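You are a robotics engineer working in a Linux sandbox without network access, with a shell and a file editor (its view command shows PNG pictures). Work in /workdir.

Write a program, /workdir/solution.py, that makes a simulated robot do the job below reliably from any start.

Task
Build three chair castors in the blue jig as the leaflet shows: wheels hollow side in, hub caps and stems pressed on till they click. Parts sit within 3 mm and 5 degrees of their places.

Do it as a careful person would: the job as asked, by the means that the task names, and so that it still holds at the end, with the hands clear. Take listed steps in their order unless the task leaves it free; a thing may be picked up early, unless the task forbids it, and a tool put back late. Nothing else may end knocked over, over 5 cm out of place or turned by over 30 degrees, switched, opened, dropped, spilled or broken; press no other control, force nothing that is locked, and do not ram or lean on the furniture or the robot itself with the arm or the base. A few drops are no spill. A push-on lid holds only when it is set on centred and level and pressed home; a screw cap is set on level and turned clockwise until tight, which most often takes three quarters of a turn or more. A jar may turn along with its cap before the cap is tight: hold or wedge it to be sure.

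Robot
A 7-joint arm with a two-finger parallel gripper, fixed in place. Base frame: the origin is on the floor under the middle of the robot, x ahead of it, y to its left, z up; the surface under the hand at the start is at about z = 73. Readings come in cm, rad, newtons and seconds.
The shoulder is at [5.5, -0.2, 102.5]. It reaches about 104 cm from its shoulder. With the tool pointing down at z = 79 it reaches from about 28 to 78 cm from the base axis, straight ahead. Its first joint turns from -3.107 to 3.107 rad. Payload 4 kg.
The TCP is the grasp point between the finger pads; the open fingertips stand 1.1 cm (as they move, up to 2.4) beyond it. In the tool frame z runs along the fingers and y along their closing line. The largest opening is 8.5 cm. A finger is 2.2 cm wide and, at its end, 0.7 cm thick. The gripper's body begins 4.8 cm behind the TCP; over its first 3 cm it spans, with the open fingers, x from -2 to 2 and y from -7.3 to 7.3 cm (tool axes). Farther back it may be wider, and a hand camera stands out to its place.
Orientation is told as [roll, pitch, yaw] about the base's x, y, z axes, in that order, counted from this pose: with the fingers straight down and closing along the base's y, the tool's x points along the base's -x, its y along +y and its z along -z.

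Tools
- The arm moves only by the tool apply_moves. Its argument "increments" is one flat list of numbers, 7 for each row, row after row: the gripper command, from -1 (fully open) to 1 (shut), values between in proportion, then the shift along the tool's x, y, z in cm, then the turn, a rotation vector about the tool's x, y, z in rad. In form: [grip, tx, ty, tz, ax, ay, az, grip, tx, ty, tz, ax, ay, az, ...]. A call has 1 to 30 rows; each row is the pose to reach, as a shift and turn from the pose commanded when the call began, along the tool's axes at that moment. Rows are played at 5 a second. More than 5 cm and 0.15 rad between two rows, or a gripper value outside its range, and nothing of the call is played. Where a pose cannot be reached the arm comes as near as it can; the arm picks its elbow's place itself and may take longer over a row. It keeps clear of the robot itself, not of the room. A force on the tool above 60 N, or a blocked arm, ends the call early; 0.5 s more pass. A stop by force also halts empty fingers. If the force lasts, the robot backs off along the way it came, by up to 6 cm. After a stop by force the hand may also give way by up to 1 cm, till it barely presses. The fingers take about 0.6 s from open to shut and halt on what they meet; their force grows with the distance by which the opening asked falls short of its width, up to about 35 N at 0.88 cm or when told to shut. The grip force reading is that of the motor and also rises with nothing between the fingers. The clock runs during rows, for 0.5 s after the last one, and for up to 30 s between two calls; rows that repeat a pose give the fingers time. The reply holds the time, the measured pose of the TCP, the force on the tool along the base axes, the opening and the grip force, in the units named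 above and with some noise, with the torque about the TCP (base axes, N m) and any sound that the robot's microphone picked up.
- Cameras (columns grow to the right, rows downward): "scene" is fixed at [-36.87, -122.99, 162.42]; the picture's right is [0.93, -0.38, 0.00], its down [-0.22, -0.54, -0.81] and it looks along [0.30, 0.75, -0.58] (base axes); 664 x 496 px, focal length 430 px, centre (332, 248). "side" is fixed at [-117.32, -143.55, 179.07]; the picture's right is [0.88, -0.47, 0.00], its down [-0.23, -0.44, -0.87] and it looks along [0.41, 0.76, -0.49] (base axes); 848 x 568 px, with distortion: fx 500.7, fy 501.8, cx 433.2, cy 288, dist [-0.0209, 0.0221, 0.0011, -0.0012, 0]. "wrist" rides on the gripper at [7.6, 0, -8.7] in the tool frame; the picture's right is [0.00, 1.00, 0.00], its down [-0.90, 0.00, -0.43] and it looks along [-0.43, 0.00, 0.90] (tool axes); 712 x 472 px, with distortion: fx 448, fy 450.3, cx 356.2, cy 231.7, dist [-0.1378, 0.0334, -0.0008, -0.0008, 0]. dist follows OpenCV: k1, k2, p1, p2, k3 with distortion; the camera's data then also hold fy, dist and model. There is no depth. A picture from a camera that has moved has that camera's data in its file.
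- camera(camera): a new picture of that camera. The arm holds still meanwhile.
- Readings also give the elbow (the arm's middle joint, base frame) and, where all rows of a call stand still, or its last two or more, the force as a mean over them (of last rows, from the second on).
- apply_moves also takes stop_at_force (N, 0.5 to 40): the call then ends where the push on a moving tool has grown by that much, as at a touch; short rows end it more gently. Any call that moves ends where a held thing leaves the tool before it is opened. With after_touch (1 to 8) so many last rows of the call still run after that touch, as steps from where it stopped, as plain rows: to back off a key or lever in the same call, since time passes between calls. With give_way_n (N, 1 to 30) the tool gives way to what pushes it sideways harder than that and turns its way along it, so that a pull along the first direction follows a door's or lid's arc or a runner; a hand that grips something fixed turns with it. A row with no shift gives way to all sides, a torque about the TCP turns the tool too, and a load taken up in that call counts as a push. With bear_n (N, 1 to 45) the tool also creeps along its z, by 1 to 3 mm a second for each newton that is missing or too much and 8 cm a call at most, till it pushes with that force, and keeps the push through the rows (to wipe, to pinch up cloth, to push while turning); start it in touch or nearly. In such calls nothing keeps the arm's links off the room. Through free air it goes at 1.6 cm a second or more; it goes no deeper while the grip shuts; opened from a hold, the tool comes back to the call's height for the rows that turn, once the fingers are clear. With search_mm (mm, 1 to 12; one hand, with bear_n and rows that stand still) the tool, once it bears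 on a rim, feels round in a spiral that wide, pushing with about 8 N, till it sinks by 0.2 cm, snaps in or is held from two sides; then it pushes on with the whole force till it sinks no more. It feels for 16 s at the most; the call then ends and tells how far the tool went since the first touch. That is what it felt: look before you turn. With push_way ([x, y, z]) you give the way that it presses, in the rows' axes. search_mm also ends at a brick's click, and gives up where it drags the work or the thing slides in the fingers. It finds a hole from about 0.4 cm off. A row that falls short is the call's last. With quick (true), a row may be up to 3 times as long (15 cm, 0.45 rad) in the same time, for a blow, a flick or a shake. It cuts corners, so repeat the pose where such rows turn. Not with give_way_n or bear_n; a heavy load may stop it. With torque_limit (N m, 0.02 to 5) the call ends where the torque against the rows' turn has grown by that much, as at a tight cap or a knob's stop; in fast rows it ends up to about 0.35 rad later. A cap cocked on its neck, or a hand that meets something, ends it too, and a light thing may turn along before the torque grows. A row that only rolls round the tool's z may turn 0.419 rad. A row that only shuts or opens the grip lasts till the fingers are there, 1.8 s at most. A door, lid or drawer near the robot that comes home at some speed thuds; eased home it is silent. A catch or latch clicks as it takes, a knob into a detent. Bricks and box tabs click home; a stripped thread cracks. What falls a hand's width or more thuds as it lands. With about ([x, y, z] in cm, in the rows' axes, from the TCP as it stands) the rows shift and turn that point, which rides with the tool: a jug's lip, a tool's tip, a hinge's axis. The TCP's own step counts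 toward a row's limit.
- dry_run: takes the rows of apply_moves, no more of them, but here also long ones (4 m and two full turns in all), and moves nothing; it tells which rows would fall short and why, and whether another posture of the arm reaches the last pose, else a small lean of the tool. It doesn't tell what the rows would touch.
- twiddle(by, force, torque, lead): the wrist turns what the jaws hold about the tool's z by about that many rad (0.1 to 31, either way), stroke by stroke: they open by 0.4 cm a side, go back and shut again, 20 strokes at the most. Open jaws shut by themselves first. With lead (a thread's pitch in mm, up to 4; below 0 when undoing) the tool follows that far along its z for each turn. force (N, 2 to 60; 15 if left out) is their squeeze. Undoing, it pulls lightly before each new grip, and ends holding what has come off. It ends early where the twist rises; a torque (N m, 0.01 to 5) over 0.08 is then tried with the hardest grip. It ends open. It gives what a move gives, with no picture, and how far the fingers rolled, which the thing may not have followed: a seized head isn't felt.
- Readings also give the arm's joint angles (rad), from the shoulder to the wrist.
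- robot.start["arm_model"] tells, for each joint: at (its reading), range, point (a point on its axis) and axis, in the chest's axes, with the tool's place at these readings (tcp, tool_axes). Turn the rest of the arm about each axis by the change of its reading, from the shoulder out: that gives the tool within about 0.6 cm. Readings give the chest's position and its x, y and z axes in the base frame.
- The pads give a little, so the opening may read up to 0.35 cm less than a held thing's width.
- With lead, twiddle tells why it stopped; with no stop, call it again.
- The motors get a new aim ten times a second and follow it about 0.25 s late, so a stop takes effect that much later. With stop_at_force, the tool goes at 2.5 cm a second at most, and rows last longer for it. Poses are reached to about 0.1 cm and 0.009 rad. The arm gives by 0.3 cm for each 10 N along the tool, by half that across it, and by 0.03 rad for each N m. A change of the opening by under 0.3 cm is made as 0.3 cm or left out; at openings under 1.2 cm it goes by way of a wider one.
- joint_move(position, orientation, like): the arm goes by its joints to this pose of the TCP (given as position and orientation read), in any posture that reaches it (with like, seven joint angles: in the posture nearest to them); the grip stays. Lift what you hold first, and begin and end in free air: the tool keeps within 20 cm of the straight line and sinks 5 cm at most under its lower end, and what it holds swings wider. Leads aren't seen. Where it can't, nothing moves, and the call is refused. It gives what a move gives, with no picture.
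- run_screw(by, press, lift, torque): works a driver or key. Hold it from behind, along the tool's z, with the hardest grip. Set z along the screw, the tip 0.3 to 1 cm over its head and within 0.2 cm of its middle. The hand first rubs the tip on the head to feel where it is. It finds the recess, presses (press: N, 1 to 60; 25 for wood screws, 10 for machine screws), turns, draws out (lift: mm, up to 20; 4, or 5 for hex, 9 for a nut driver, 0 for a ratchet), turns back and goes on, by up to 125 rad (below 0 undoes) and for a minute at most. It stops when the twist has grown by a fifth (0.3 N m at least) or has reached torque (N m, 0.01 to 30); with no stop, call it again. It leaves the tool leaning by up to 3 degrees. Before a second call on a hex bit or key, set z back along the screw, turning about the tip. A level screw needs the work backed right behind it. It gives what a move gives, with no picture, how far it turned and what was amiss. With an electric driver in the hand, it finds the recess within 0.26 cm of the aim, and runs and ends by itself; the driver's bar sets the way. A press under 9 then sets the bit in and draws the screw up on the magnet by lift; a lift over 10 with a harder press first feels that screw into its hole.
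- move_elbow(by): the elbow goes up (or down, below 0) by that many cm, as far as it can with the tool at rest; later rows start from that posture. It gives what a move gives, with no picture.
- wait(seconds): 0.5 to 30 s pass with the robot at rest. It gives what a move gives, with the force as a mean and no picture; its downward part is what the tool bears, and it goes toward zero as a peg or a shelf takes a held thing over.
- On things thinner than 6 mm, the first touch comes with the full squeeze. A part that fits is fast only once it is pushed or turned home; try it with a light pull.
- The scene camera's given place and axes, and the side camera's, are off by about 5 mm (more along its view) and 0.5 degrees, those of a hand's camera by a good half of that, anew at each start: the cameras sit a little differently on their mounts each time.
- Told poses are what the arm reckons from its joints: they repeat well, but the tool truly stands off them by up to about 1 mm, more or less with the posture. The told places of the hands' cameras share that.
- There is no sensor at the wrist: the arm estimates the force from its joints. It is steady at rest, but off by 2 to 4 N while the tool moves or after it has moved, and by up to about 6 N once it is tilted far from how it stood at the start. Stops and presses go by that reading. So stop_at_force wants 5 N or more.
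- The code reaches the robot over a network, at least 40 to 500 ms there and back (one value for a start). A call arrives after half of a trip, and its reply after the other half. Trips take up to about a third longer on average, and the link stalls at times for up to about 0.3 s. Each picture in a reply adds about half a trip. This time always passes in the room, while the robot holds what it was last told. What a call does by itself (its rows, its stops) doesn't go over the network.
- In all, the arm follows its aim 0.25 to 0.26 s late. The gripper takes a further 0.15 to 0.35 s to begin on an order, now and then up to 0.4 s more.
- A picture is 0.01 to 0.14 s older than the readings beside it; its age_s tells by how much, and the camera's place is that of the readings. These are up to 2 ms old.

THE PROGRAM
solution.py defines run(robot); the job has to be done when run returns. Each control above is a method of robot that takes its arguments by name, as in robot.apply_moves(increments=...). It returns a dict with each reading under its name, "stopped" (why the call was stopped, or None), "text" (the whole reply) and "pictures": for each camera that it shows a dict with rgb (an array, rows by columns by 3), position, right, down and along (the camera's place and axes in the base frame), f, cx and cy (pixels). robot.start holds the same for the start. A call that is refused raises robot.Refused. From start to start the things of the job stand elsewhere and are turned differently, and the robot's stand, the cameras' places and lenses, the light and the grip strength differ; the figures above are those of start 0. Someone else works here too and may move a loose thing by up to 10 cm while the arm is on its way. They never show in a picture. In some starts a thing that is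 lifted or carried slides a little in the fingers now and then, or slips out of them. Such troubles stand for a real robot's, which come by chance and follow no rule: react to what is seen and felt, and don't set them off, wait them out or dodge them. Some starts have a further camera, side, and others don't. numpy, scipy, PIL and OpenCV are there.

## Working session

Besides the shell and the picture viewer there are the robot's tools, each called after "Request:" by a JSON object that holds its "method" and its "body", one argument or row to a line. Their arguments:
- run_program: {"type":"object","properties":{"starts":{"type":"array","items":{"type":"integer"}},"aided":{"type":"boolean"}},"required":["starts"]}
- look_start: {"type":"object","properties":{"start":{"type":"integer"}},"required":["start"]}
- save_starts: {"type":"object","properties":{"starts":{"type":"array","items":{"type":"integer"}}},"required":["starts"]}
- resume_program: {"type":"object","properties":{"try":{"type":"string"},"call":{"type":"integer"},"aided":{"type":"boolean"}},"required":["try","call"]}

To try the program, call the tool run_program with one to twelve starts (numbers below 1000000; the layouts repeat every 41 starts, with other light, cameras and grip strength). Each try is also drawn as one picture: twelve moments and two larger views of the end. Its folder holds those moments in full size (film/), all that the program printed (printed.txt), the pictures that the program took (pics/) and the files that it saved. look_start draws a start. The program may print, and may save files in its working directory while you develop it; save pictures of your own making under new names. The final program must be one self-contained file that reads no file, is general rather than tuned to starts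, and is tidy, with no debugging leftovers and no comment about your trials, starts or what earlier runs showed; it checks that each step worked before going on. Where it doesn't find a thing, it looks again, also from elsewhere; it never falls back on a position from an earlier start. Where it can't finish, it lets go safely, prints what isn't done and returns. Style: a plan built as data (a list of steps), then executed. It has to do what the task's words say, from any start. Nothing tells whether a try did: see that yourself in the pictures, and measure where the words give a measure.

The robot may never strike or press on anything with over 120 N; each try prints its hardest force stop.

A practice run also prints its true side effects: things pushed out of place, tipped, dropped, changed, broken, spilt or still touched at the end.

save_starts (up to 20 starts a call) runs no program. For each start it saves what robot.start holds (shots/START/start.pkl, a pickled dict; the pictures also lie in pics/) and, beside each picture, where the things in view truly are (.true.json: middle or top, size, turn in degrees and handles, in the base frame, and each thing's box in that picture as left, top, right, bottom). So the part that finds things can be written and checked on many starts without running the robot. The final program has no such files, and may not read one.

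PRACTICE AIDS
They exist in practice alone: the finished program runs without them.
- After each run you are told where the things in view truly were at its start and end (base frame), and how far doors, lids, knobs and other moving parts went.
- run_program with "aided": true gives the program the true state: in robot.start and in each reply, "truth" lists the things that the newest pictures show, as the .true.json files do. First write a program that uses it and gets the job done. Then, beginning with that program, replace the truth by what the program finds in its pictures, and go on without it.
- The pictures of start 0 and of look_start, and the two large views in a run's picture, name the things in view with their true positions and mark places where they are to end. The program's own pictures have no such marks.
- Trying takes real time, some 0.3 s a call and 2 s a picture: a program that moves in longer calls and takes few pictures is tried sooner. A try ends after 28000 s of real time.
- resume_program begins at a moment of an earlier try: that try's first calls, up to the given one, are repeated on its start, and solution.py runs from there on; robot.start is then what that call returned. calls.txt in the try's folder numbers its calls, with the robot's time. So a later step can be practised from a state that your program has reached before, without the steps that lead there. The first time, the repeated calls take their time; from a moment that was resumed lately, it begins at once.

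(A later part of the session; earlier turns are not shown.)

```bash
cd /workdir && cat src/50_hand* src/55_bench* src/60_pick*
```

```text
# -------------------------------------------------------------------- hand

class Mishap(Exception):
    """Something went wrong that another try may mend."""


class Slip(Mishap):
    """The held part has left the fingers."""


class Gone(Mishap):
    """A loose part is not where it was."""


class Lost(Exception):
    """A part of some kind is nowhere to be seen."""

    def __init__(self, kind):
        super().__init__(kind.name)
        self.kind = kind


class Unfinished(Exception):
    """The job cannot go on."""


UPPER_ARM, FOREARM, WRIST_LENGTH = 42.1, 31.5, 31.0
ARM_SPAN = (24.0, 72.0)
MOST_TWIST = 2.75
MOST_ELBOW_SWING = 8.0
WRIST_BEND = (0.2, 1.95)
ROW_TURN = 0.12
FINGER_PLAY = 0.5
TOUCH = 7.0


class Hand:
    """The arm's tool. Every move is reckoned from the pose that was read last."""

    def __init__(self, robot):
        self.robot, self.mount, self.heard = robot, NO_MOUNT_ERROR, ""
        self.opening_asked, self.held = FULL_OPENING, None
        start = robot.start
        chest = Pose(np.array(start["chest position"]), np.array(start["chest axes"]).T)
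        joints = chest(start["arm_model"]["point"])
        self.shoulder = np.array([*joints[0, :2], joints[1, 2]])
        self.note(start)

    def note(self, reply):
        self.reply, self.opening = reply, reply["gripper_width"]
        self.heard += str(reply.get("heard", ""))
        axes = Rotation.from_euler("xyz", reply["orientation"]).as_matrix() @ FINGERS_DOWN
        self.pose = Pose(np.array(reply["position"], float), axes)
        return reply["stopped"]

    def look(self):
        reply = self.robot.camera(camera="wrist")
        self.heard += str(reply.get("heard", ""))
        view = View(reply["pictures"]["wrist"], self.mount, self.opening)
        self.pose = view.tool
        return view

    def forearm(self, pose):
        """The forearm's direction at a pose, with the elbow up."""
        span = pose((0, 0, -WRIST_LENGTH)) - self.shoulder
        length = np.linalg.norm(span)
        dip = np.arccos(np.clip((length ** 2 + FOREARM ** 2 - UPPER_ARM ** 2) / (2 * length * FOREARM), -1, 1))
        return turn(dip * unit(np.cross(UP, span))) @ span / length

    def twist(self, pose):
        """About how far the last joint is turned at a pose."""
        x, y, _ = self.forearm(pose) @ pose.axes
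        return float(np.arctan2(y, x))

    def bend(self, pose):
        return angle_between(self.forearm(pose), pose.axes[:, 2])

    def stretch(self, pose):
        """How far the wrist would be beyond the arm's reach (or, below zero, too near)."""
        span = np.linalg.norm(pose((0, 0, -WRIST_LENGTH)) - self.shoulder)
        return span - np.clip(span, *ARM_SPAN)

    def reaches(self, pose):
        """Whether the arm can take up a pose, coming from one with the fingers down."""
        twists = np.array([self.twist(pose), self.twist(hand_down(pose.at, heading(pose)))])
        return (self.stretch(pose) == 0 and np.abs(twists).max() < MOST_TWIST and np.ptp(twists) < PI / 2
                and WRIST_BEND[0] < self.bend(pose) < WRIST_BEND[1])

    def within_reach(self, pose):
        outward = (pose.at - self.shoulder) * [1, 1, 0] / gap(pose.at, self.shoulder)
        for _ in range(8):
            pose = pose.shifted(-1.1 * self.stretch(pose) * outward)
        return pose

    def viewpoint(self, target, height, yaw, slant=0.35):
        """A pose in reach from which the camera, that high above the target, looks at it toward about that yaw."""
        for _ in range(3):
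            ahead = turn(yaw * UP)[:, 0]
            camera = target + height * (UP - slant * ahead)
            pose = self.within_reach(hand_down(camera - hand_down((0, 0, 0), yaw)(CAMERA_ON_TOOL.at), yaw))
            twist = self.twist(pose)
            yaw += np.clip(twist, -MOST_TWIST, MOST_TWIST) - twist
        return pose

    def play(self, poses, **options):
        """Goes through the poses, one in each row. Tells why it stopped early, or None."""
        for first in range(0, len(poses), 22):
            if np.linalg.norm(poses[first].at - self.pose.at) > 4.9 or np.linalg.norm(
                    turn_between(self.pose.axes, poses[first].axes)) > 0.149:
                return "the arm fell behind"
            inward = self.pose.inverse()
            grip = 1 - 2 * self.opening_asked / FULL_OPENING
            rows = [(grip, *inward(pose.at), *turn_between(self.pose.axes, pose.axes))
                    for pose in poses[first:first + 22]]
            if self.note(self.robot.apply_moves(increments=np.ravel(rows).tolist(), **options)):
                return self.reply["stopped"]
        return None

    def line(self, start, goal, pace):
        shift, spin = goal.at - start.at, turn_between(start.axes, goal.axes)
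        count = int(max(np.linalg.norm(shift) / pace, np.linalg.norm(spin) / ROW_TURN)) + 1
        return [Pose(start.at + share * shift, start.axes @ turn(share * spin))
                for share in np.arange(1, count + 1) / count]

    def move(self, goal, pace=2.5, **options):
        return self.play(self.line(self.pose, goal, pace), **options)

    def raise_elbow(self):
        """Brings the elbow back up if it has wandered to the side."""
        upright = self.pose((0, 0, -WRIST_LENGTH)) - FOREARM * self.forearm(self.pose)
        if not self.held and np.linalg.norm(upright - self.reply["elbow"]) > MOST_ELBOW_SWING:
            self.note(self.robot.move_elbow(by=float(abs(upright[2] - self.reply["elbow"][2]) + 3)))

    def travel(self, goal, height):
        """Goes to a pose by way of at least that height, turning the way that the last joint allows."""
        def course(pose, twist):
            lean = turn_between(hand_down(pose.at, heading(pose)).axes, pose.axes)
            lean *= np.linalg.norm(lean) < USUAL_LEAN
            facing = twist + wrap(heading(pose) - bearing(pose.at - self.shoulder) - twist - PI) + PI
            return np.array([*pose.at[:2], max(pose.at[2], height), facing, *lean])

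        def pose_on(course):
            return self.within_reach(hand_down(course[:3], course[3] + bearing(course[:3] - self.shoulder), course[4:]))

        self.raise_elbow()
        first, last = course(self.pose, self.reply["joint angles"][6]), course(goal, self.twist(goal))
        poses = self.line(self.pose, pose_on(first), 2.5)
        count = int(max(np.linalg.norm((last - first)[:3]) / 3.0, np.linalg.norm((last - first)[3:]) / 0.11)) + 1
        for share in np.arange(1, count + 1) / count:
            poses += self.line(poses[-1], pose_on(first + share * (last - first)), 4.0)
        stopped = self.play(poses + self.line(poses[-1], goal, 2.0))
        self.check_hold()
        if stopped or np.linalg.norm(self.pose.at - goal.at) > 1.0:
            raise Mishap(f"the hand did not get there ({stopped})")

    def feel(self, *legs):
        """Goes slowly along legs, each a goal and a pace. Tells whether it touched something."""
        poses = [self.pose]
        for goal, pace in legs:
            poses += self.line(poses[-1], goal, pace)
        stopped = self.play(poses[1:], stop_at_force=TOUCH)
        self.check_hold()
        return stopped is not None

    def aim_fingers(self, width):
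        self.opening_asked = float(min(width, FULL_OPENING))

    def open_to(self, width):
        self.aim_fingers(width)
        self.play([self.pose] * 2)

    def let_go(self):
        self.held = None
        self.open_to(self.opening + 2 * FINGER_PLAY)

    def check_hold(self):
        if self.held and (self.opening < 0.3 or "left the tool" in str(self.reply["stopped"])):
            name, self.held = self.held.kind.name, None
            raise Slip(f"the {name} slipped out")

    @property
    def clicked(self):
        return "snap" in self.heard or "click" in self.heard

    @property
    def force(self):
        return np.array(self.reply["wrist_force"])
# ------------------------------------------------------------------- bench

TABLE_GUESS = 73.0
CLUTTER_LEVELS = (1.0, 6.0)
PART_CORE = np.array([(x, y, 0.3) for x in (-0.5, 0, 0.5) for y in (-0.5, 0, 0.5)])

# Where the camera looks (in the jig's axes), from how high, and toward which side.
JIG_VIEWS = [((0, 0), 23, side * PI / 2) for side in (1, 2, 3, 0)]
TABLE_VIEWS = [((x, y), 30, PI / 2) for x, y in ((8, -27), (10, -6), (8, 20), (-4, 22), (-6, -22))]
MORE_VIEWS = [(spot, height, side) for height, side in ((26, PI), (26, -PI / 2), (34, 0))
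              for spot in ((-9, -30), (-9, -14), (-9, 10), (-9, 25), (10, 25), (16, 8), (16, -10), (10, -28))]


class Bench:
    """What is known of the table: the jig, the tray, the loose parts and the room between them."""

    def __init__(self, hand):
        self.hand = hand
        self.jig, overview = self.find_jig()
        self.tray, self.astray, self.last_seen = None, None, None
        self.loose, self.built, self.chosen, self.failed = [], [], [], []
        views = [overview] + [self.look_at(*where) for where in JIG_VIEWS + TABLE_VIEWS]
        hand.mount, self.jig, support = calibrate(views, self.jig)
        if support < 0.4:
            raise Unfinished("the jig could not be measured")
        for view in views:
            view.mount = hand.mount
        around = [(x, y, -PLATE) for x in range(-9, 9) for y in range(-18, 18) if not (-7 < x < 5 and abs(y) < 15)]
        self.table_colour = np.median(overview.colours(self.jig(around)), 0)
        self.area = Map(self.jig((5, 0, -PLATE)), 55, 0.5)
        self.unseen = np.ones((len(CLUTTER_LEVELS), *self.area.points.shape[:2]), bool)
        for view in views:
            self.take_in(view)
        self.look_further()
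        self.last_place = self.jig.at
        places = [self.jig.at, *(part.pose.at for part in self.loose)]
        self.layout = cv2.convexHull(np.array(places, np.float32)[:, :2].copy())

    @property
    def table(self):
        return self.jig.at[2] - PLATE

    def find_jig(self):
        """Looks from above at the blue patches of the first pictures, then all round the hand."""
        hand, height = self.hand, TABLE_GUESS + PLATE
        guesses = [guess for picture in hand.robot.start["pictures"].values()
                   for guess in jig_guesses(View(picture), height)]
        places = [plate.at for _, plate in sorted(guesses, key=lambda guess: guess[0])[:3]]
        places += [np.array([*hand.pose.at[:2], height]) + 15 * turn(n * PI / 2 * UP)[0] for n in range(4)]
        for _ in range(10):
            if not places:
                break
            place = places.pop(0)
            pose = hand.viewpoint(place, 38, bearing(place - hand.shoulder) + PI)
            hand.travel(pose, pose.at[2])
            view = hand.look()
            for misfit, plate in sorted(jig_guesses(view, height), key=lambda guess: guess[0])[:1]:
                fit = fit_jig(view, plate)
                if fit.support > 0.4 and fit.shown > 0.8:
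                    return fit.pose, view
                if gap(plate.at, place) > 5:
                    places.insert(0, plate.at)
        raise Unfinished("the jig was not found")

    def look_at(self, spot, height, side):
        pose = self.hand.viewpoint(self.jig((*spot, -PLATE)), height, self.jig.yaw + side)
        self.hand.travel(pose, pose.at[2])
        return self.hand.look()

    def more_views(self):
        """Yields pictures of the table from many more places, the nearest first."""
        left = list(MORE_VIEWS)
        while left:
            where = min((where for where in left if where[1:] == left[0][1:]),
                        key=lambda where: gap(self.jig((*where[0], 0)), self.hand.pose.at))
            left.remove(where)
            yield self.look_at(*where)

    def look_further(self):
        def complete():
            return all(len(self.all_of(kind)) >= len(STATIONS) for kind in KINDS)

        for view in () if complete() else self.more_views():
            self.take_in(view)
            if complete():
                return

    def all_of(self, kind):
        return [part for part in self.loose if part.kind is kind]

    def ready(self, kind):
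        return [part for part in self.all_of(kind) if not part.fallen]

    def beyond_layout(self, spot):
        """How far a place is outside the ground on which the parts were laid out."""
        return -cv2.pointPolygonTest(self.layout, (float(spot[0]), float(spot[1])), True)

    def footprint(self, thing):
        cells = np.linalg.norm(self.area.points - thing.pose.at, axis=2) < 17
        cells[cells] = distances(self.area.points[cells] + 0.5 * UP, [thing]) < 1.0
        return cells

    def forget(self, part):
        self.loose = [other for other in self.loose if other is not part]
        self.unseen[:, self.footprint(part.thing)] = False
        self.last_place, self.last_seen = part.pose.at, part

    def fitted(self):
        return [Part(step.kind, step.seat(self.jig)) for step in self.built]

    def assembly(self):
        return [Thing(JIG, self.jig), *(part.thing for part in self.fitted())]

    def fixtures(self):
        return self.assembly() + ([] if self.tray is None else [Thing(TRAY, self.tray)])

    def things(self, but=None):
        return self.fixtures() + [part.thing for part in self.loose if part is not but]

    def scan(self, view):
        """Notes the free space that a picture shows, and forgets the parts in whose place it shows the bare table."""
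        scan = Scan(view, self.table, self.table_colour, self.assembly())
        for part in self.loose:
            if scan.behind(scan.is_bare, part.pose(PART_CORE)).all():
                self.forget(part)
        for unseen, level in zip(self.unseen, CLUTTER_LEVELS):
            unseen &= ~scan.behind(scan.is_bare, self.area.points + level * UP)
        return scan

    def take_in(self, view, doubted=None):
        """Adds the parts that a picture shows. The doubted one is kept only if it is among them."""
        scan = self.scan(view)
        if doubted:
            self.forget(doubted)
        tray = scan.tray()
        self.tray = self.tray if tray is None else tray
        for part in scan.parts([doubted] if doubted else []) + scan.stems(self.tray):
            twins = [other for other in self.loose if gap(other.pose.at, part.pose.at) < 1.5]
            near = abs(self.hand.stretch(hand_down(part.pose.at, 0))) < 8
            if near and all(part.support > twin.support and not twin.stray for twin in twins):
                self.loose = [other for other in self.loose if other not in twins] + [part]

    def clutter_distances(self):
        """For each level, how far each place is from space that is neither seen to be free nor a known thing's."""
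        known, layers = np.any([self.footprint(thing) for thing in self.things()], 0), []
        for unseen in self.unseen:
            clutter = cv2.morphologyEx((unseen & ~known).astype(np.uint8), cv2.MORPH_OPEN, self.area.disc(0.5))
            outside, inside = (cv2.distanceTransform(mask, cv2.DIST_L2, 5) for mask in (1 - clutter, clutter))
            layers.append((outside - inside) * self.area.cell)
        return layers
# ----------------------------------------------------------------- picking

CARRY_HEIGHT = 8.0
CLEAR_HEIGHT = 19.0
LEANS = np.radians([0, 8, -8, 16, -16, 24, -24])
RUN_IN = 2.2

Grasp = namedtuple("Grasp", "part grip tool")
Held = namedtuple("Held", "kind grip pose")

# A choice: its own cost, the tool poses that it needs room for, the opening
# there, and a part that the fingers may touch.
Option = namedtuple("Option", "choice cost tools opening but", defaults=[None])


def tool_on(grip, yaw, lean):
    """The tool's pose in the part's axes."""
    tips = hand_down(np.array(grip.tips) + 0.65 * abs(np.sin(lean)) * UP, yaw, (0, lean, 0))
    return Pose(tips((0, 0, -fingertip(grip.width))), tips.axes)


def downward(closing):
    """The way down between pads with that closing line."""
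    return unit(closing[2] * closing - UP)


def open_for(grip):
    return grip.width + 2 * FINGER_PLAY


class Room:
    """Judges tool poses by the room that the hand has there."""

    def __init__(self, bench):
        self.bench, self.hand, self.clutter = bench, bench.hand, bench.clutter_distances()

    def strain(self, tool, rise=CARRY_HEIGHT):
        """What a pose costs the arm, if it reaches it and the one above it."""
        hand, lean = self.hand, PI - tool.lean
        if not (hand.reaches(tool) and hand.reaches(tool.shifted(rise * UP))):
            return np.inf
        return 1.5 * lean + 0.1 * abs(hand.twist(tool)) + 8 * max(0, 0.8 - hand.bend(tool)) * (lean > USUAL_LEAN)

    def crowding(self, tool, opening, but=None):
        points = tool(np.vstack([HAND_POINTS, finger_points(opening)]))
        height = points[:, 2] - self.bench.table
        if height[:len(HAND_POINTS)].min() < 0.5:
            return np.inf
        low, high = (self.bench.area.read(layer, points) for layer in self.clutter)
        unknown = np.where(height > CLUTTER_LEVELS[1] - 1, high, low)[height < 22].min(initial=np.inf)
        near = [thing for thing in self.bench.things(but) if gap(thing.pose.at, tool.at) < 28]
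        known = distances(points[height < CARRY_HEIGHT], near).min(initial=np.inf)
        failed = sum(np.linalg.norm(tool.at - other.at) < 1 and abs(tool.axes[:, 1] @ other.axes[:, 1]) > 0.9
                     for other in self.bench.failed)
        return 4 * max(0, 0.8 - known) ** 2 + 30 * max(0, 0.1 - known) + 0.3 * max(0, 1.0 - unknown) + 2 * failed

    def cheapest(self, options, what):
        best, least = None, np.inf
        for option in sorted(options, key=lambda option: option.cost):
            if option.cost >= least:
                break
            cost = option.cost + sum(self.crowding(tool, option.opening, option.but) for tool in option.tools)
            if cost < least:
                best, least = option, cost
        log("cheapest", what, round(least, 2))
        if best is None:
            raise Mishap(f"{what} is out of reach")
        self.bench.chosen = best.tools[:1]
        return best.choice

    def deliveries(self, step, grip, in_hand):
        """The tool poses that put a held part on its seat."""
        seat = step.seat(self.bench.jig)
        spins = ALL_ROUND + seat.yaw - heading(seat @ in_hand.inverse()) if step.kind.round else [0.0]
        tools = [seat @ Pose.level((0, 0, 0), spin) @ in_hand.inverse() for spin in spins]
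        rise = self.bench.table + CARRY_HEIGHT - seat.at[2]
        return [Option(tool, self.strain(tool, rise), [tool], open_for(grip)) for tool in tools]

    def best_grasp(self, step, parts):
        options = []
        for grip, lean in product(step.kind.grips, LEANS):
            onward = None
            for yaw in ALL_ROUND if grip.yaw is None else [grip.yaw]:
                on_part = tool_on(grip, yaw, lean)
                if onward is None or not step.kind.round:
                    onward = min(self.deliveries(step, grip, on_part.inverse()), key=lambda option: option.cost)
                for part in parts:
                    tool = part.pose @ on_part
                    tools = [tool] if step.kind.round else [tool, *onward.tools]
                    cost = grip.cost + onward.cost + self.strain(tool)
                    options.append(Option(Grasp(part, grip, tool), cost, tools, open_for(grip), part))
        return self.cheapest(options, f"the {step.kind.name}")

    def viewpoints(self, spot, height, count):
        """Free poses that look at a spot from sides well apart."""
        hand, options, chosen = self.hand, [], []
        for yaw in ALL_ROUND[::2]:
            pose = hand.viewpoint(spot, height, yaw, slant=0.6)
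            camera = pose @ CAMERA_ON_TOOL
            aside = angle_between(spot - camera.at, camera.axes[:, 2])
            options.append((self.crowding(pose, FULL_OPENING) + 10 * max(0, aside - 0.35)
                            + 0.1 * abs(hand.twist(pose) - hand.twist(hand.pose)), pose))
        for _ in range(count):
            chosen.append(min(options, key=lambda option: option[0] + sum(
                max(0, 2.0 - abs(wrap(heading(option[1]) - heading(pose)))) ** 2 for pose in chosen))[1])
        return sorted(chosen, key=hand.twist, reverse=hand.twist(hand.pose) > 0)


def lifted(bench, tool, height=CARRY_HEIGHT):
    """The pose above a tool pose with the fingertips at a height over the table."""
    tips = tool((0, 0, fingertip(bench.hand.opening_asked)))
    return tool.shifted((bench.table + height - tips[2]) * UP)


def go_to(bench, goal):
    """Travels with an empty hand: low over short ways and from the jig, else high."""
    short = gap(bench.hand.pose.at, bench.jig.at) < 15 or gap(bench.hand.pose.at, goal.at) < 12
    bench.hand.travel(goal, goal.at[2] if short else max(goal.at[2], lifted(bench, goal, CLEAR_HEIGHT).at[2]))


def approach(bench, step):
    """Brings the open hand over a part that a close look bears out, and tells how to take it."""
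    hand, parts = bench.hand, bench.ready(step.kind)
    parts = [part for part in parts if part.stray] or parts
    for looks in range(4):
        grasp = Room(bench).best_grasp(step, parts)
        hand.aim_fingers(open_for(grasp.grip))
        above = lifted(bench, grasp.tool)
        if looks and gap(above.at, hand.pose.at) < 1 and np.linalg.norm(turn_between(above.axes, hand.pose.axes)) < 0.3:
            break
        go_to(bench, above)
        if grasp.part.stray or looks == 3:
            break
        bench.take_in(hand.look(), doubted=grasp.part)
        parts = [part for part in bench.ready(step.kind) if gap(part.pose.at, grasp.part.pose.at) < 1.5]
        log("above", step, grasp.grip.width, round(np.degrees(PI - above.lean)), parts and (parts[0].pose.at - grasp.part.pose.at, round(parts[0].support, 2)))
        if not parts:
            raise Gone(f"the {step.kind.name} is not where it was seen")
    return grasp


def take(bench, grasp, yielding=0.4):
    """Comes down round a part from above it, makes sure that it is there, and grips it.

    The fingers may close by yielding further than the grip's width.
    """
    hand, (part, grip, tool) = bench.hand, grasp
    bench.forget(part)
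    down = downward(tool.axes[:, 1])
    near = tool.shifted(-RUN_IN * down)
    over = near.shifted(max(0, hand.pose.at[2] - near.at[2] - 0.7) * UP)
    touched = hand.feel((over, 1.0), (near, 0.5), (tool.shifted(-down), 0.5), (tool, 0.25))
    if touched and hand.pose.at[2] > tool.at[2] + 0.25:
        raise Mishap("the fingers met something on the way down")
    spread = (0.3, 0.3, 0.08, 0.02, 0.02, 0.1) if part.stray else ON_TABLE if part.kind.round else TURNING_ON_TABLE
    fit = locate([hand.look()], part.kind.model, part.pose, spread, (6, 4, 3, 2, 2), bench.things())
    log("down", fit.pose.at - part.pose.at, round(fit.support, 2), round(fit.shown, 2), hand.pose.at - tool.at)
    if fit.support < 0.3 or gap(fit.pose(grip.tips), part.pose(grip.tips)) > (0.55 if part.stray else 0.3):
        raise Gone(f"the {part.kind.name} is no longer between the fingers")
    in_hand = tool.inverse() @ part.pose
    offset = hand.pose.inverse()(fit.pose(grip.tips)) - in_hand(grip.tips)
    hand.open_to(0)
    log("shut", hand.opening, offset)
    if not -yielding < hand.opening - grip.width < 0.7:
        hand.open_to(max(hand.opening, grip.width) + 2 * FINGER_PLAY)
        raise Mishap(f"the fingers did not close on the {part.kind.name}")
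    hand.held = Held(part.kind, grip, in_hand.shifted(offset * [1, 0, 1]))
    bench.astray = part.kind
```

```bash
cd /workdir && cat src/65_strays* src/67_turn*
```

```text
# ------------------------------------------------------------------ strays
# A part that has slipped out or was moved is looked for by its colour and
# measured from several sides.

FARTHEST_STRAY = 14.0
ANY_WAY = (0.5, 0.5, 0.5, 0.2, 0.2, 0.2)


def tilts():
    """Turns that take the z axis to directions all round, about ten degrees apart."""
    return [turn(yaw * UP) @ turn((0, tilt, 0)) for tilt in np.linspace(0, PI, 19)
            for yaw in np.linspace(0, 2 * PI, max(1, round(36 * np.sin(tilt))), endpoint=False)]


def meeting_point(rays, near):
    """The point nearest to rays, each given by two points on it."""
    normal = [np.eye(3) - np.outer(unit(b - a), unit(b - a)) for a, b in rays]
    return np.linalg.solve(sum(normal) + 0.01 * np.eye(3), sum(m @ a for m, (a, _) in zip(normal, rays)) + 0.01 * near)


class Inspection:
    """Pictures of one place from several sides, searched for a part that may lie any way."""

    def __init__(self, bench, kind, scans, spot):
        self.bench, self.kind, self.scans, self.spot = bench, kind, scans, spot
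        self.views = [scan.view for scan in scans]
        self.near = [thing for thing in bench.things() if gap(thing.pose.at, spot) < (22 if thing.model is JIG else 12)]

    def parts(self, guesses):
        fits = [locate(self.views, self.kind.model, guess, ANY_WAY, (10, 7, 5, 3, 2, 2), self.near) for guess in guesses]
        return [Part(self.kind, fit.pose, fit.support, stray=True) for fit in fits if fit.shown > 0.4]

    def guesses(self, middles):
        """Poses that fit the pictures' edges, with the part's middle at one of some points close together."""
        kind, centre = self.kind, middles.mean(0)

        def best(model, turns, point=centre, shifts=middles - centre):
            return search(self.views, model, [Pose(point - axes @ kind.middle, axes) for axes in turns], shifts, self.near)

        if kind is CASTOR_BODY:
            discs = best(BODY_DISC, [axes for axes in tilts() if axes[2, 2] > -0.1])[:4]
            discs = [locate(self.views, BODY_DISC, disc, ANY_WAY, (8, 5, 3, 2), self.near) for disc in discs]
            disc = max(discs, key=lambda fit: fit.support).pose
            spins = [disc.axes @ turn((flip, 0, 0)) @ turn(yaw * UP)
                     for flip in (0, PI) for yaw in np.arange(0, 2 * PI, 0.07)]
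            return best(BODY, spins, disc(kind.middle), shift_grid(0.15, 0.15, 0.15))[:4]
        if kind is CASTOR_STEM:
            return best(STEM, [axes @ ALONG_X.T for axes in tilts()])[:12]
        poses = best(kind.model, tilts())[:8]
        return poses + [Pose(pose(2 * np.array(kind.middle)), pose.axes @ turn((PI, 0, 0))) for pose in poses[:3]]

    def is_possible(self, part):
        """Whether a part lies neither in the table nor in a known thing."""
        outline = part.outline
        return (outline[:, 2].min() > self.bench.table - 0.25 and np.mean(distances(outline, self.near) < -0.25) < 0.08
                and distances(part.pose([part.kind.middle]), self.near)[0] > 0)

    def lying_at(self, middles):
        return list(filter(self.is_possible, self.parts(self.guesses(middles))))

    def on_mates(self):
        """Fits of a part that has gone some of the way to a free seat."""
        kind, jig = self.kind, self.bench.jig
        way, taken = jig.axes @ kind.way, [step.station for step in self.bench.built if step.kind is kind]
        seats = [kind.seat_in(jig, station) for station in range(len(STATIONS)) if station not in taken]
        yaws = np.arange(0, 2 * PI, 0.07) if kind is CASTOR_BODY else [0.0]
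        poses = [seat.shifted(-back * way) @ Pose.level((0, 0, 0), yaw) for seat in seats if gap(seat.at, self.spot) < 6
                 for back in np.arange(0.25, kind.entry + 0.25, 1.0) for yaw in yaws]
        return self.parts(search(self.views, kind.model, poses, np.outer(np.arange(-0.5, 0.6, 0.1), way), self.near)[:3])

    def coloured_blocks(self):
        """Yields, block by block, the free points round the spot at which the pictures show the kind's colour."""
        points = self.spot + shift_grid(5.0, 0.2, 4.0)
        points = points[points[:, 2] > self.bench.table + 0.2]
        seen = np.array([scan.behind(scan.closed(scan.coloured_like(self.kind), 0.6), points) for scan in self.scans]) > 0
        points, seen = points[seen.sum(0) > 1], seen[:, seen.sum(0) > 1]
        shown = np.array([view.shows(points, self.near) for view in self.views])
        points = points[(seen | ~shown).all(0) & (distances(points, self.near) > 0.4)]
        while len(points) > 20:
            near = np.linalg.norm(points - self.spot, axis=1)
            block = np.abs(points - points[near <= near.min() + 1.5].mean(0)).max(1) < 1.6
            block[near.argmin()] = True
            yield points[block]
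            points = points[~block]

    def best_part(self):
        within = {"grey": 2.0 if self.kind is CASTOR_BODY else 1.3}.get(self.kind.colour, 0.9)
        found, last = self.on_mates(), self.bench.last_seen
        if last and last.kind is self.kind and gap(last.pose.at, self.spot) < 6:
            found += filter(self.is_possible, self.parts(
                search(self.views, self.kind.model, [last.pose], shift_grid(1.0, 0.1, 0.5), self.near) + [last.pose]))
        for middles in chain([self.spot + shift_grid(within, 0.15 + 0.03 * within, 0.8)], islice(self.coloured_blocks(), 8)):
            found += self.lying_at(middles)
            if any(part.support > 0.7 for part in found):
                break
        return max(found, key=lambda part: part.support, default=None)


def settled(part, table):
    """A stray with one of its cross axes level; one that stands on the table as laid out is a stray no more."""
    axes = part.pose.axes
    if part.pose.lean < 0.06 and part.pose.at[2] < table + 0.2 and part.kind is not CASTOR_STEM:
        return Part(part.kind, Pose.level((*part.pose.at[:2], table), part.pose.yaw), part.support)
    if part.kind is CASTOR_STEM:
        axes = turn(bearing(axes[:, 0]) * UP) @ turn((0, angle_between(axes[:, 0], UP) - PI / 2, 0))
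    elif part.kind.round:
        axes = turn(bearing(axes[:, 2]) * UP) @ turn((0, part.pose.lean, 0))
    return Part(part.kind, Pose(part.pose.at, axes), part.support, stray=True)


def examine(bench, kind, spot):
    """Looks at a place from three sides for a part of the kind. Tells the part, or None."""
    hand, scans, rays = bench.hand, [], []
    by_colour = kind is not CASTOR_STEM
    hand.aim_fingers(FULL_OPENING)
    for pose in Room(bench).viewpoints(spot, 19, 3):
        go_to(bench, pose)
        scan = bench.scan(hand.look())
        scans.append(scan)
        if by_colour:
            spots = sorted(scan.strange_spots(kind, bench.loose + bench.fitted()), key=lambda other: gap(other, spot))
            rays += [(scan.view.camera.at, other) for other in spots[:1] if gap(other, spot) < 4]
            if len(scans) > 1 and not rays and distances(spot[None], bench.assembly())[0] > 2:
                log("examine", kind.name, bench.jig.inverse()(spot), len(rays))
                return None
        else:
            for part in scan.stems(bench.tray):
                if part.support > GOOD_SUPPORT and all(gap(part.pose.at, other.pose.at) > 1.5 for other in bench.loose):
                    return part
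    log("examine", kind.name, bench.jig.inverse()(spot), len(rays))
    part = Inspection(bench, kind, scans, meeting_point(rays, spot)).best_part()
    log("found", kind.name, part and (bench.jig.inverse()(part.pose(kind.middle)), round(np.degrees(part.pose.lean)), round(part.outline[:, 2].min() - bench.table, 2), round(part.support, 2)))
    enough = 0.68 if by_colour and len(rays) < 2 else 0.55
    return settled(part, bench.table) if part and part.support > enough else None


def coloured_spots(bench, kind, scans, place):
    """The strange patches of a kind's colour that no other of the scans belies, the likeliest first."""
    clutter = bench.clutter_distances()[0]
    spots = [spot for scan in scans for spot in scan.strange_spots(kind, bench.loose + bench.fitted())
             if bench.beyond_layout(spot) < FARTHEST_STRAY
             and not any(other.behind(other.is_bare, spot + 2 * PART_CORE - 0.6 * UP).all() for other in scans)]
    return sorted(spots, key=lambda spot: gap(spot, place) + 2 * max(0, bench.beyond_layout(spot))
                  + 30 * (bench.area.read(clutter, spot) < -0.6))


def stem_spots(bench, views):
    """Where the views show the edges of a stem lying on the table, the tray or the plate, the clearest first."""
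    things, fits = bench.things(), []
    turns = [turn(yaw * UP) @ turn((0, -REST_TILT, 0)) for yaw in np.arange(0, 2 * PI, PI / 18)]
    level, raised = shift_grid(2, 0.15), shift_grid(2, 0.15) + 1.3 * UP
    for tile in bench.area.points[::8, ::8].reshape(-1, 3) + 0.8 * UP:
        if bench.beyond_layout(tile) > FARTHEST_STRAY:
            continue
        showing = [view for view in views if view.shows(tile[None])[0]]
        showing = sorted(showing, key=lambda view: gap(view.camera.at, tile))[:3]
        shifts = np.vstack([level, raised[distances(tile + raised, things) < 0.95]])
        shifts = shifts[distances(tile + shifts, things) > 0.6]
        if showing and len(shifts):
            guess = search(showing, STEM, [Pose(tile, axes) for axes in turns], shifts)[0]
            fits.append(locate(showing, STEM, guess, (0.5, 0.5, 0.1, 0, 0, 0.2), (3, 2, 2), things))
    fits = sorted((fit for fit in fits if fit.shown > 0.45 and fit.support > 0.5), key=lambda fit: -fit.support)
    log("stems", [(bench.jig.inverse()(f.pose.at), round(f.support, 2), round(f.shown, 2)) for f in fits[:4]])
    return [fit.pose(CASTOR_STEM.middle) for fit in fits]


def hunt(bench, kind):
    """Looks for one more part of a kind: among the surplus of its colour, where it was last, then everywhere."""
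    hand, place, tried = bench.hand, bench.last_place, []

    def near_views():
        hand.aim_fingers(FULL_OPENING)
        for pose in Room(bench).viewpoints(np.array([*place[:2], bench.table]), 27, 3):
            go_to(bench, pose)
            yield hand.look()

    def new_spots(views, count):
        scans = [bench.scan(view) for view in views]
        spots = (stem_spots(bench, [scan.view for scan in scans]) if kind is CASTOR_STEM
                 else coloured_spots(bench, kind, scans, place))
        return islice((spot for spot in spots if all(gap(spot, other) > 2.5 for other in tried)), count)

    def surplus_spots():
        for part in sorted(bench.loose, key=lambda part: part.support):
            alike = [other for other in bench.loose + bench.fitted() if other.kind is part.kind]
            if part.kind.colour == kind.colour and part in alike and len(alike) > len(STATIONS):
                bench.forget(part)
                yield part.pose(part.kind.middle)
                bench.loose.append(part)

    def all_spots():
        yield from surplus_spots()
        yield from new_spots(near_views(), 3)
        yield np.array([*place[:2], bench.table + 3])
        yield from new_spots(bench.more_views(), 8)

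    for spot in all_spots():
        tried.append(spot)
        if part := examine(bench, kind, spot):
            part.stray |= gap(part.pose.at, place) < 0.5 and kind is not CASTOR_STEM
            bench.loose.append(part)
            return True
    return False
# ----------------------------------------------------------------- righting
# A part that lies wrongly is taken with the hand leaning one way and put down
# in a free place with it leaning the other, as often as needed.

MOST_LEAN = np.radians(55)
TURNING_LEANS = np.radians([-45, -30, -15, 0, 15, 30, 45, 55])
PINCH_DEPTHS = ((1.5, 0.0), (0.6, 0.5), (0.35, 1.2))
PINCH_SHIFTS = (0, 0.35, -0.35, 0.7, -0.7)


def pinch_poses(part, pinch, table):
    """Yields the tool poses for a pinch at various leans, depths and places on the pads, each with a cost."""
    point, line = part.pose(pinch.point), part.pose.axes @ pinch.line
    down, tip, fingers = downward(line), fingertip(pinch.width), finger_points(pinch.width + 2 * FINGER_PLAY)
    for closing, lean in product((line, -line), TURNING_LEANS) if abs(line[2]) < 0.6 else ():
        axes = np.stack([np.cross(closing, down), closing, down], 1) @ turn((0, lean, 0))
        tool = Pose(point + (0.8 - tip) * axes[:, 2], axes)
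        deepest = ((tool(fingers) - point) @ down).max()
        lowest = min(tool(points)[:, 2].min() for points in (fingers, finger_points(pinch.width)))
        room = deepest - max(0, table + 0.05 - lowest) / -down[2]
        for (depth, cost), aside in product(PINCH_DEPTHS, PINCH_SHIFTS):
            pose = tool.shifted((min(depth, room) - deepest) * down + aside * np.cross(closing, down))
            x, _, z = pose.inverse()(point)
            on_pads = aside == 0 or abs(x) < PAD_HALF_WIDTH - 0.3 and z < tip - 0.2
            if on_pads and room > 0.3 and (depth < room or cost == 0):
                yield pose, cost + 1.5 * abs(aside)


def turning_grasp(bench, part):
    """The grasp of a stray that has room and lets it be put down the nearest to upright."""
    room, kind, options = Room(bench), part.kind, []
    for pinch in kind.pinches:
        fingers = finger_points(pinch.width + 2 * FINGER_PLAY)
        for tool, cost in pinch_poses(part, pinch, bench.table):
            tools = [tool, tool.shifted(-RUN_IN * downward(tool.axes[:, 1]))]
            angle = angle_between(-part.pose.axes[:, 2], tool.axes[:, 2])
            cost += min((left + 0.5 * abs(angle - tilt) for tilt, left in kind.restings if abs(angle - tilt) < 0.8), default=9)
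            cost += pinch.cost + room.strain(tool) + 2 * abs(tool.axes[2, 1])
            if cost < np.inf:
                cost += 30 * max(0, 0.1 - distances(np.vstack([pose(fingers) for pose in tools]), [part.thing]).min())
                grip = Grip(part.pose.inverse()(tool((0, 0, fingertip(pinch.width)))), None, pinch.width, 0)
                options.append(Option(Grasp(part, grip, tool), cost, tools, open_for(grip), part))
    return room.cheapest(options, f"the fallen {kind.name}")


def settings(held):
    """Yields the tool poses that set a held part down at the origin, each with a cost for what is then left to do."""
    down = -held.pose.axes[:, 2]
    angle, about = angle_between(down, UP), unit(np.cross(down, UP))
    for tilt, left in held.kind.restings:
        if abs(angle - tilt) <= MOST_LEAN:
            tool = hand_down((0, 0, 0), 0, (angle - tilt) * about)
            part = Part(held.kind, tool @ held.pose)
            lowest = min(part.outline[:, 2].min() - 0.03, tool(finger_points(open_for(held.grip)))[:, 2].min() - 0.05)
            yield tool.shifted(-np.array([*part.pose(held.kind.middle)[:2], lowest])), left


def free_places(room):
    """Yields places among those where the parts were laid out, the freest first, each with the room round it."""
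    bench = room.bench
    spots = np.array([spot for spot in bench.area.points[::2, ::2].reshape(-1, 3)
                      if bench.beyond_layout(spot) < -0.5 and gap(spot, bench.hand.shoulder) < ARM_SPAN[1] - 4])
    free = np.minimum(distances(spots + 0.5 * UP, bench.things()), bench.area.read(room.clutter[0], spots))
    free = np.minimum(free, [4 - bench.beyond_layout(spot) for spot in spots])
    while len(spots):
        yield spots[free.argmax()], free.max()
        apart = np.linalg.norm(spots - spots[free.argmax()], axis=1) > 4
        spots, free = spots[apart], free[apart]


def put_aside(bench):
    """Sets the held part down in a free place, as upright as the hand can."""
    hand, held, room, options = bench.hand, bench.hand.held, Room(bench), []
    hand.move(lifted(bench, hand.pose, CARRY_HEIGHT + 3), pace=0.6)
    hand.check_hold()
    for (setting, left), (spot, free), yaw in product(settings(held), islice(free_places(room), 14), ALL_ROUND[::2]):
        tools = [Pose.level(spot, yaw) @ setting]
        cost = left + room.strain(tools[0]) + 0.3 * max(0, 7 - free) ** 2 + 0.02 * gap(spot, hand.pose.at)
        axis = (tools[0] @ held.pose).axes[:, 2]
        if axis[2] < 0.5:
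            tools.append(hand_down(spot + 2.5 * UP, bearing(axis), (0, MOST_LEAN, 0)))
            cost += min(room.strain(tools[1]) - 1.5, 3)
        options.append(Option(tools[0], cost, tools, open_for(held.grip)))
    tool = room.cheapest(options, "a free place")
    log("aside", bench.jig.inverse()(tool.at), round(np.degrees(PI - tool.lean)), round(np.degrees((tool @ held.pose).lean)))
    hand.travel(tool.shifted(CARRY_HEIGHT * UP), tool.at[2] + CARRY_HEIGHT + 2)
    hand.feel((tool.shifted(UP), 0.8), (tool, 0.2))
    bench.last_place = tool.at
    hand.let_go()
    hand.move(hand.pose.shifted(-4 * hand.pose.axes[:, 2]), pace=0.8)
    hand.move(lifted(bench, hand.pose, CARRY_HEIGHT + 1))


def turn_over(bench, part):
    grasp = turning_grasp(bench, part)
    log("turn", grasp.grip.width, round(np.degrees(PI - grasp.tool.lean)), round(grasp.tool.axes[2, 1], 2))
    bench.hand.aim_fingers(open_for(grasp.grip))
    go_to(bench, lifted(bench, grasp.tool, CARRY_HEIGHT + 2))
    take(bench, grasp, yielding=grasp.grip.width - 0.5)
    put_aside(bench)
```

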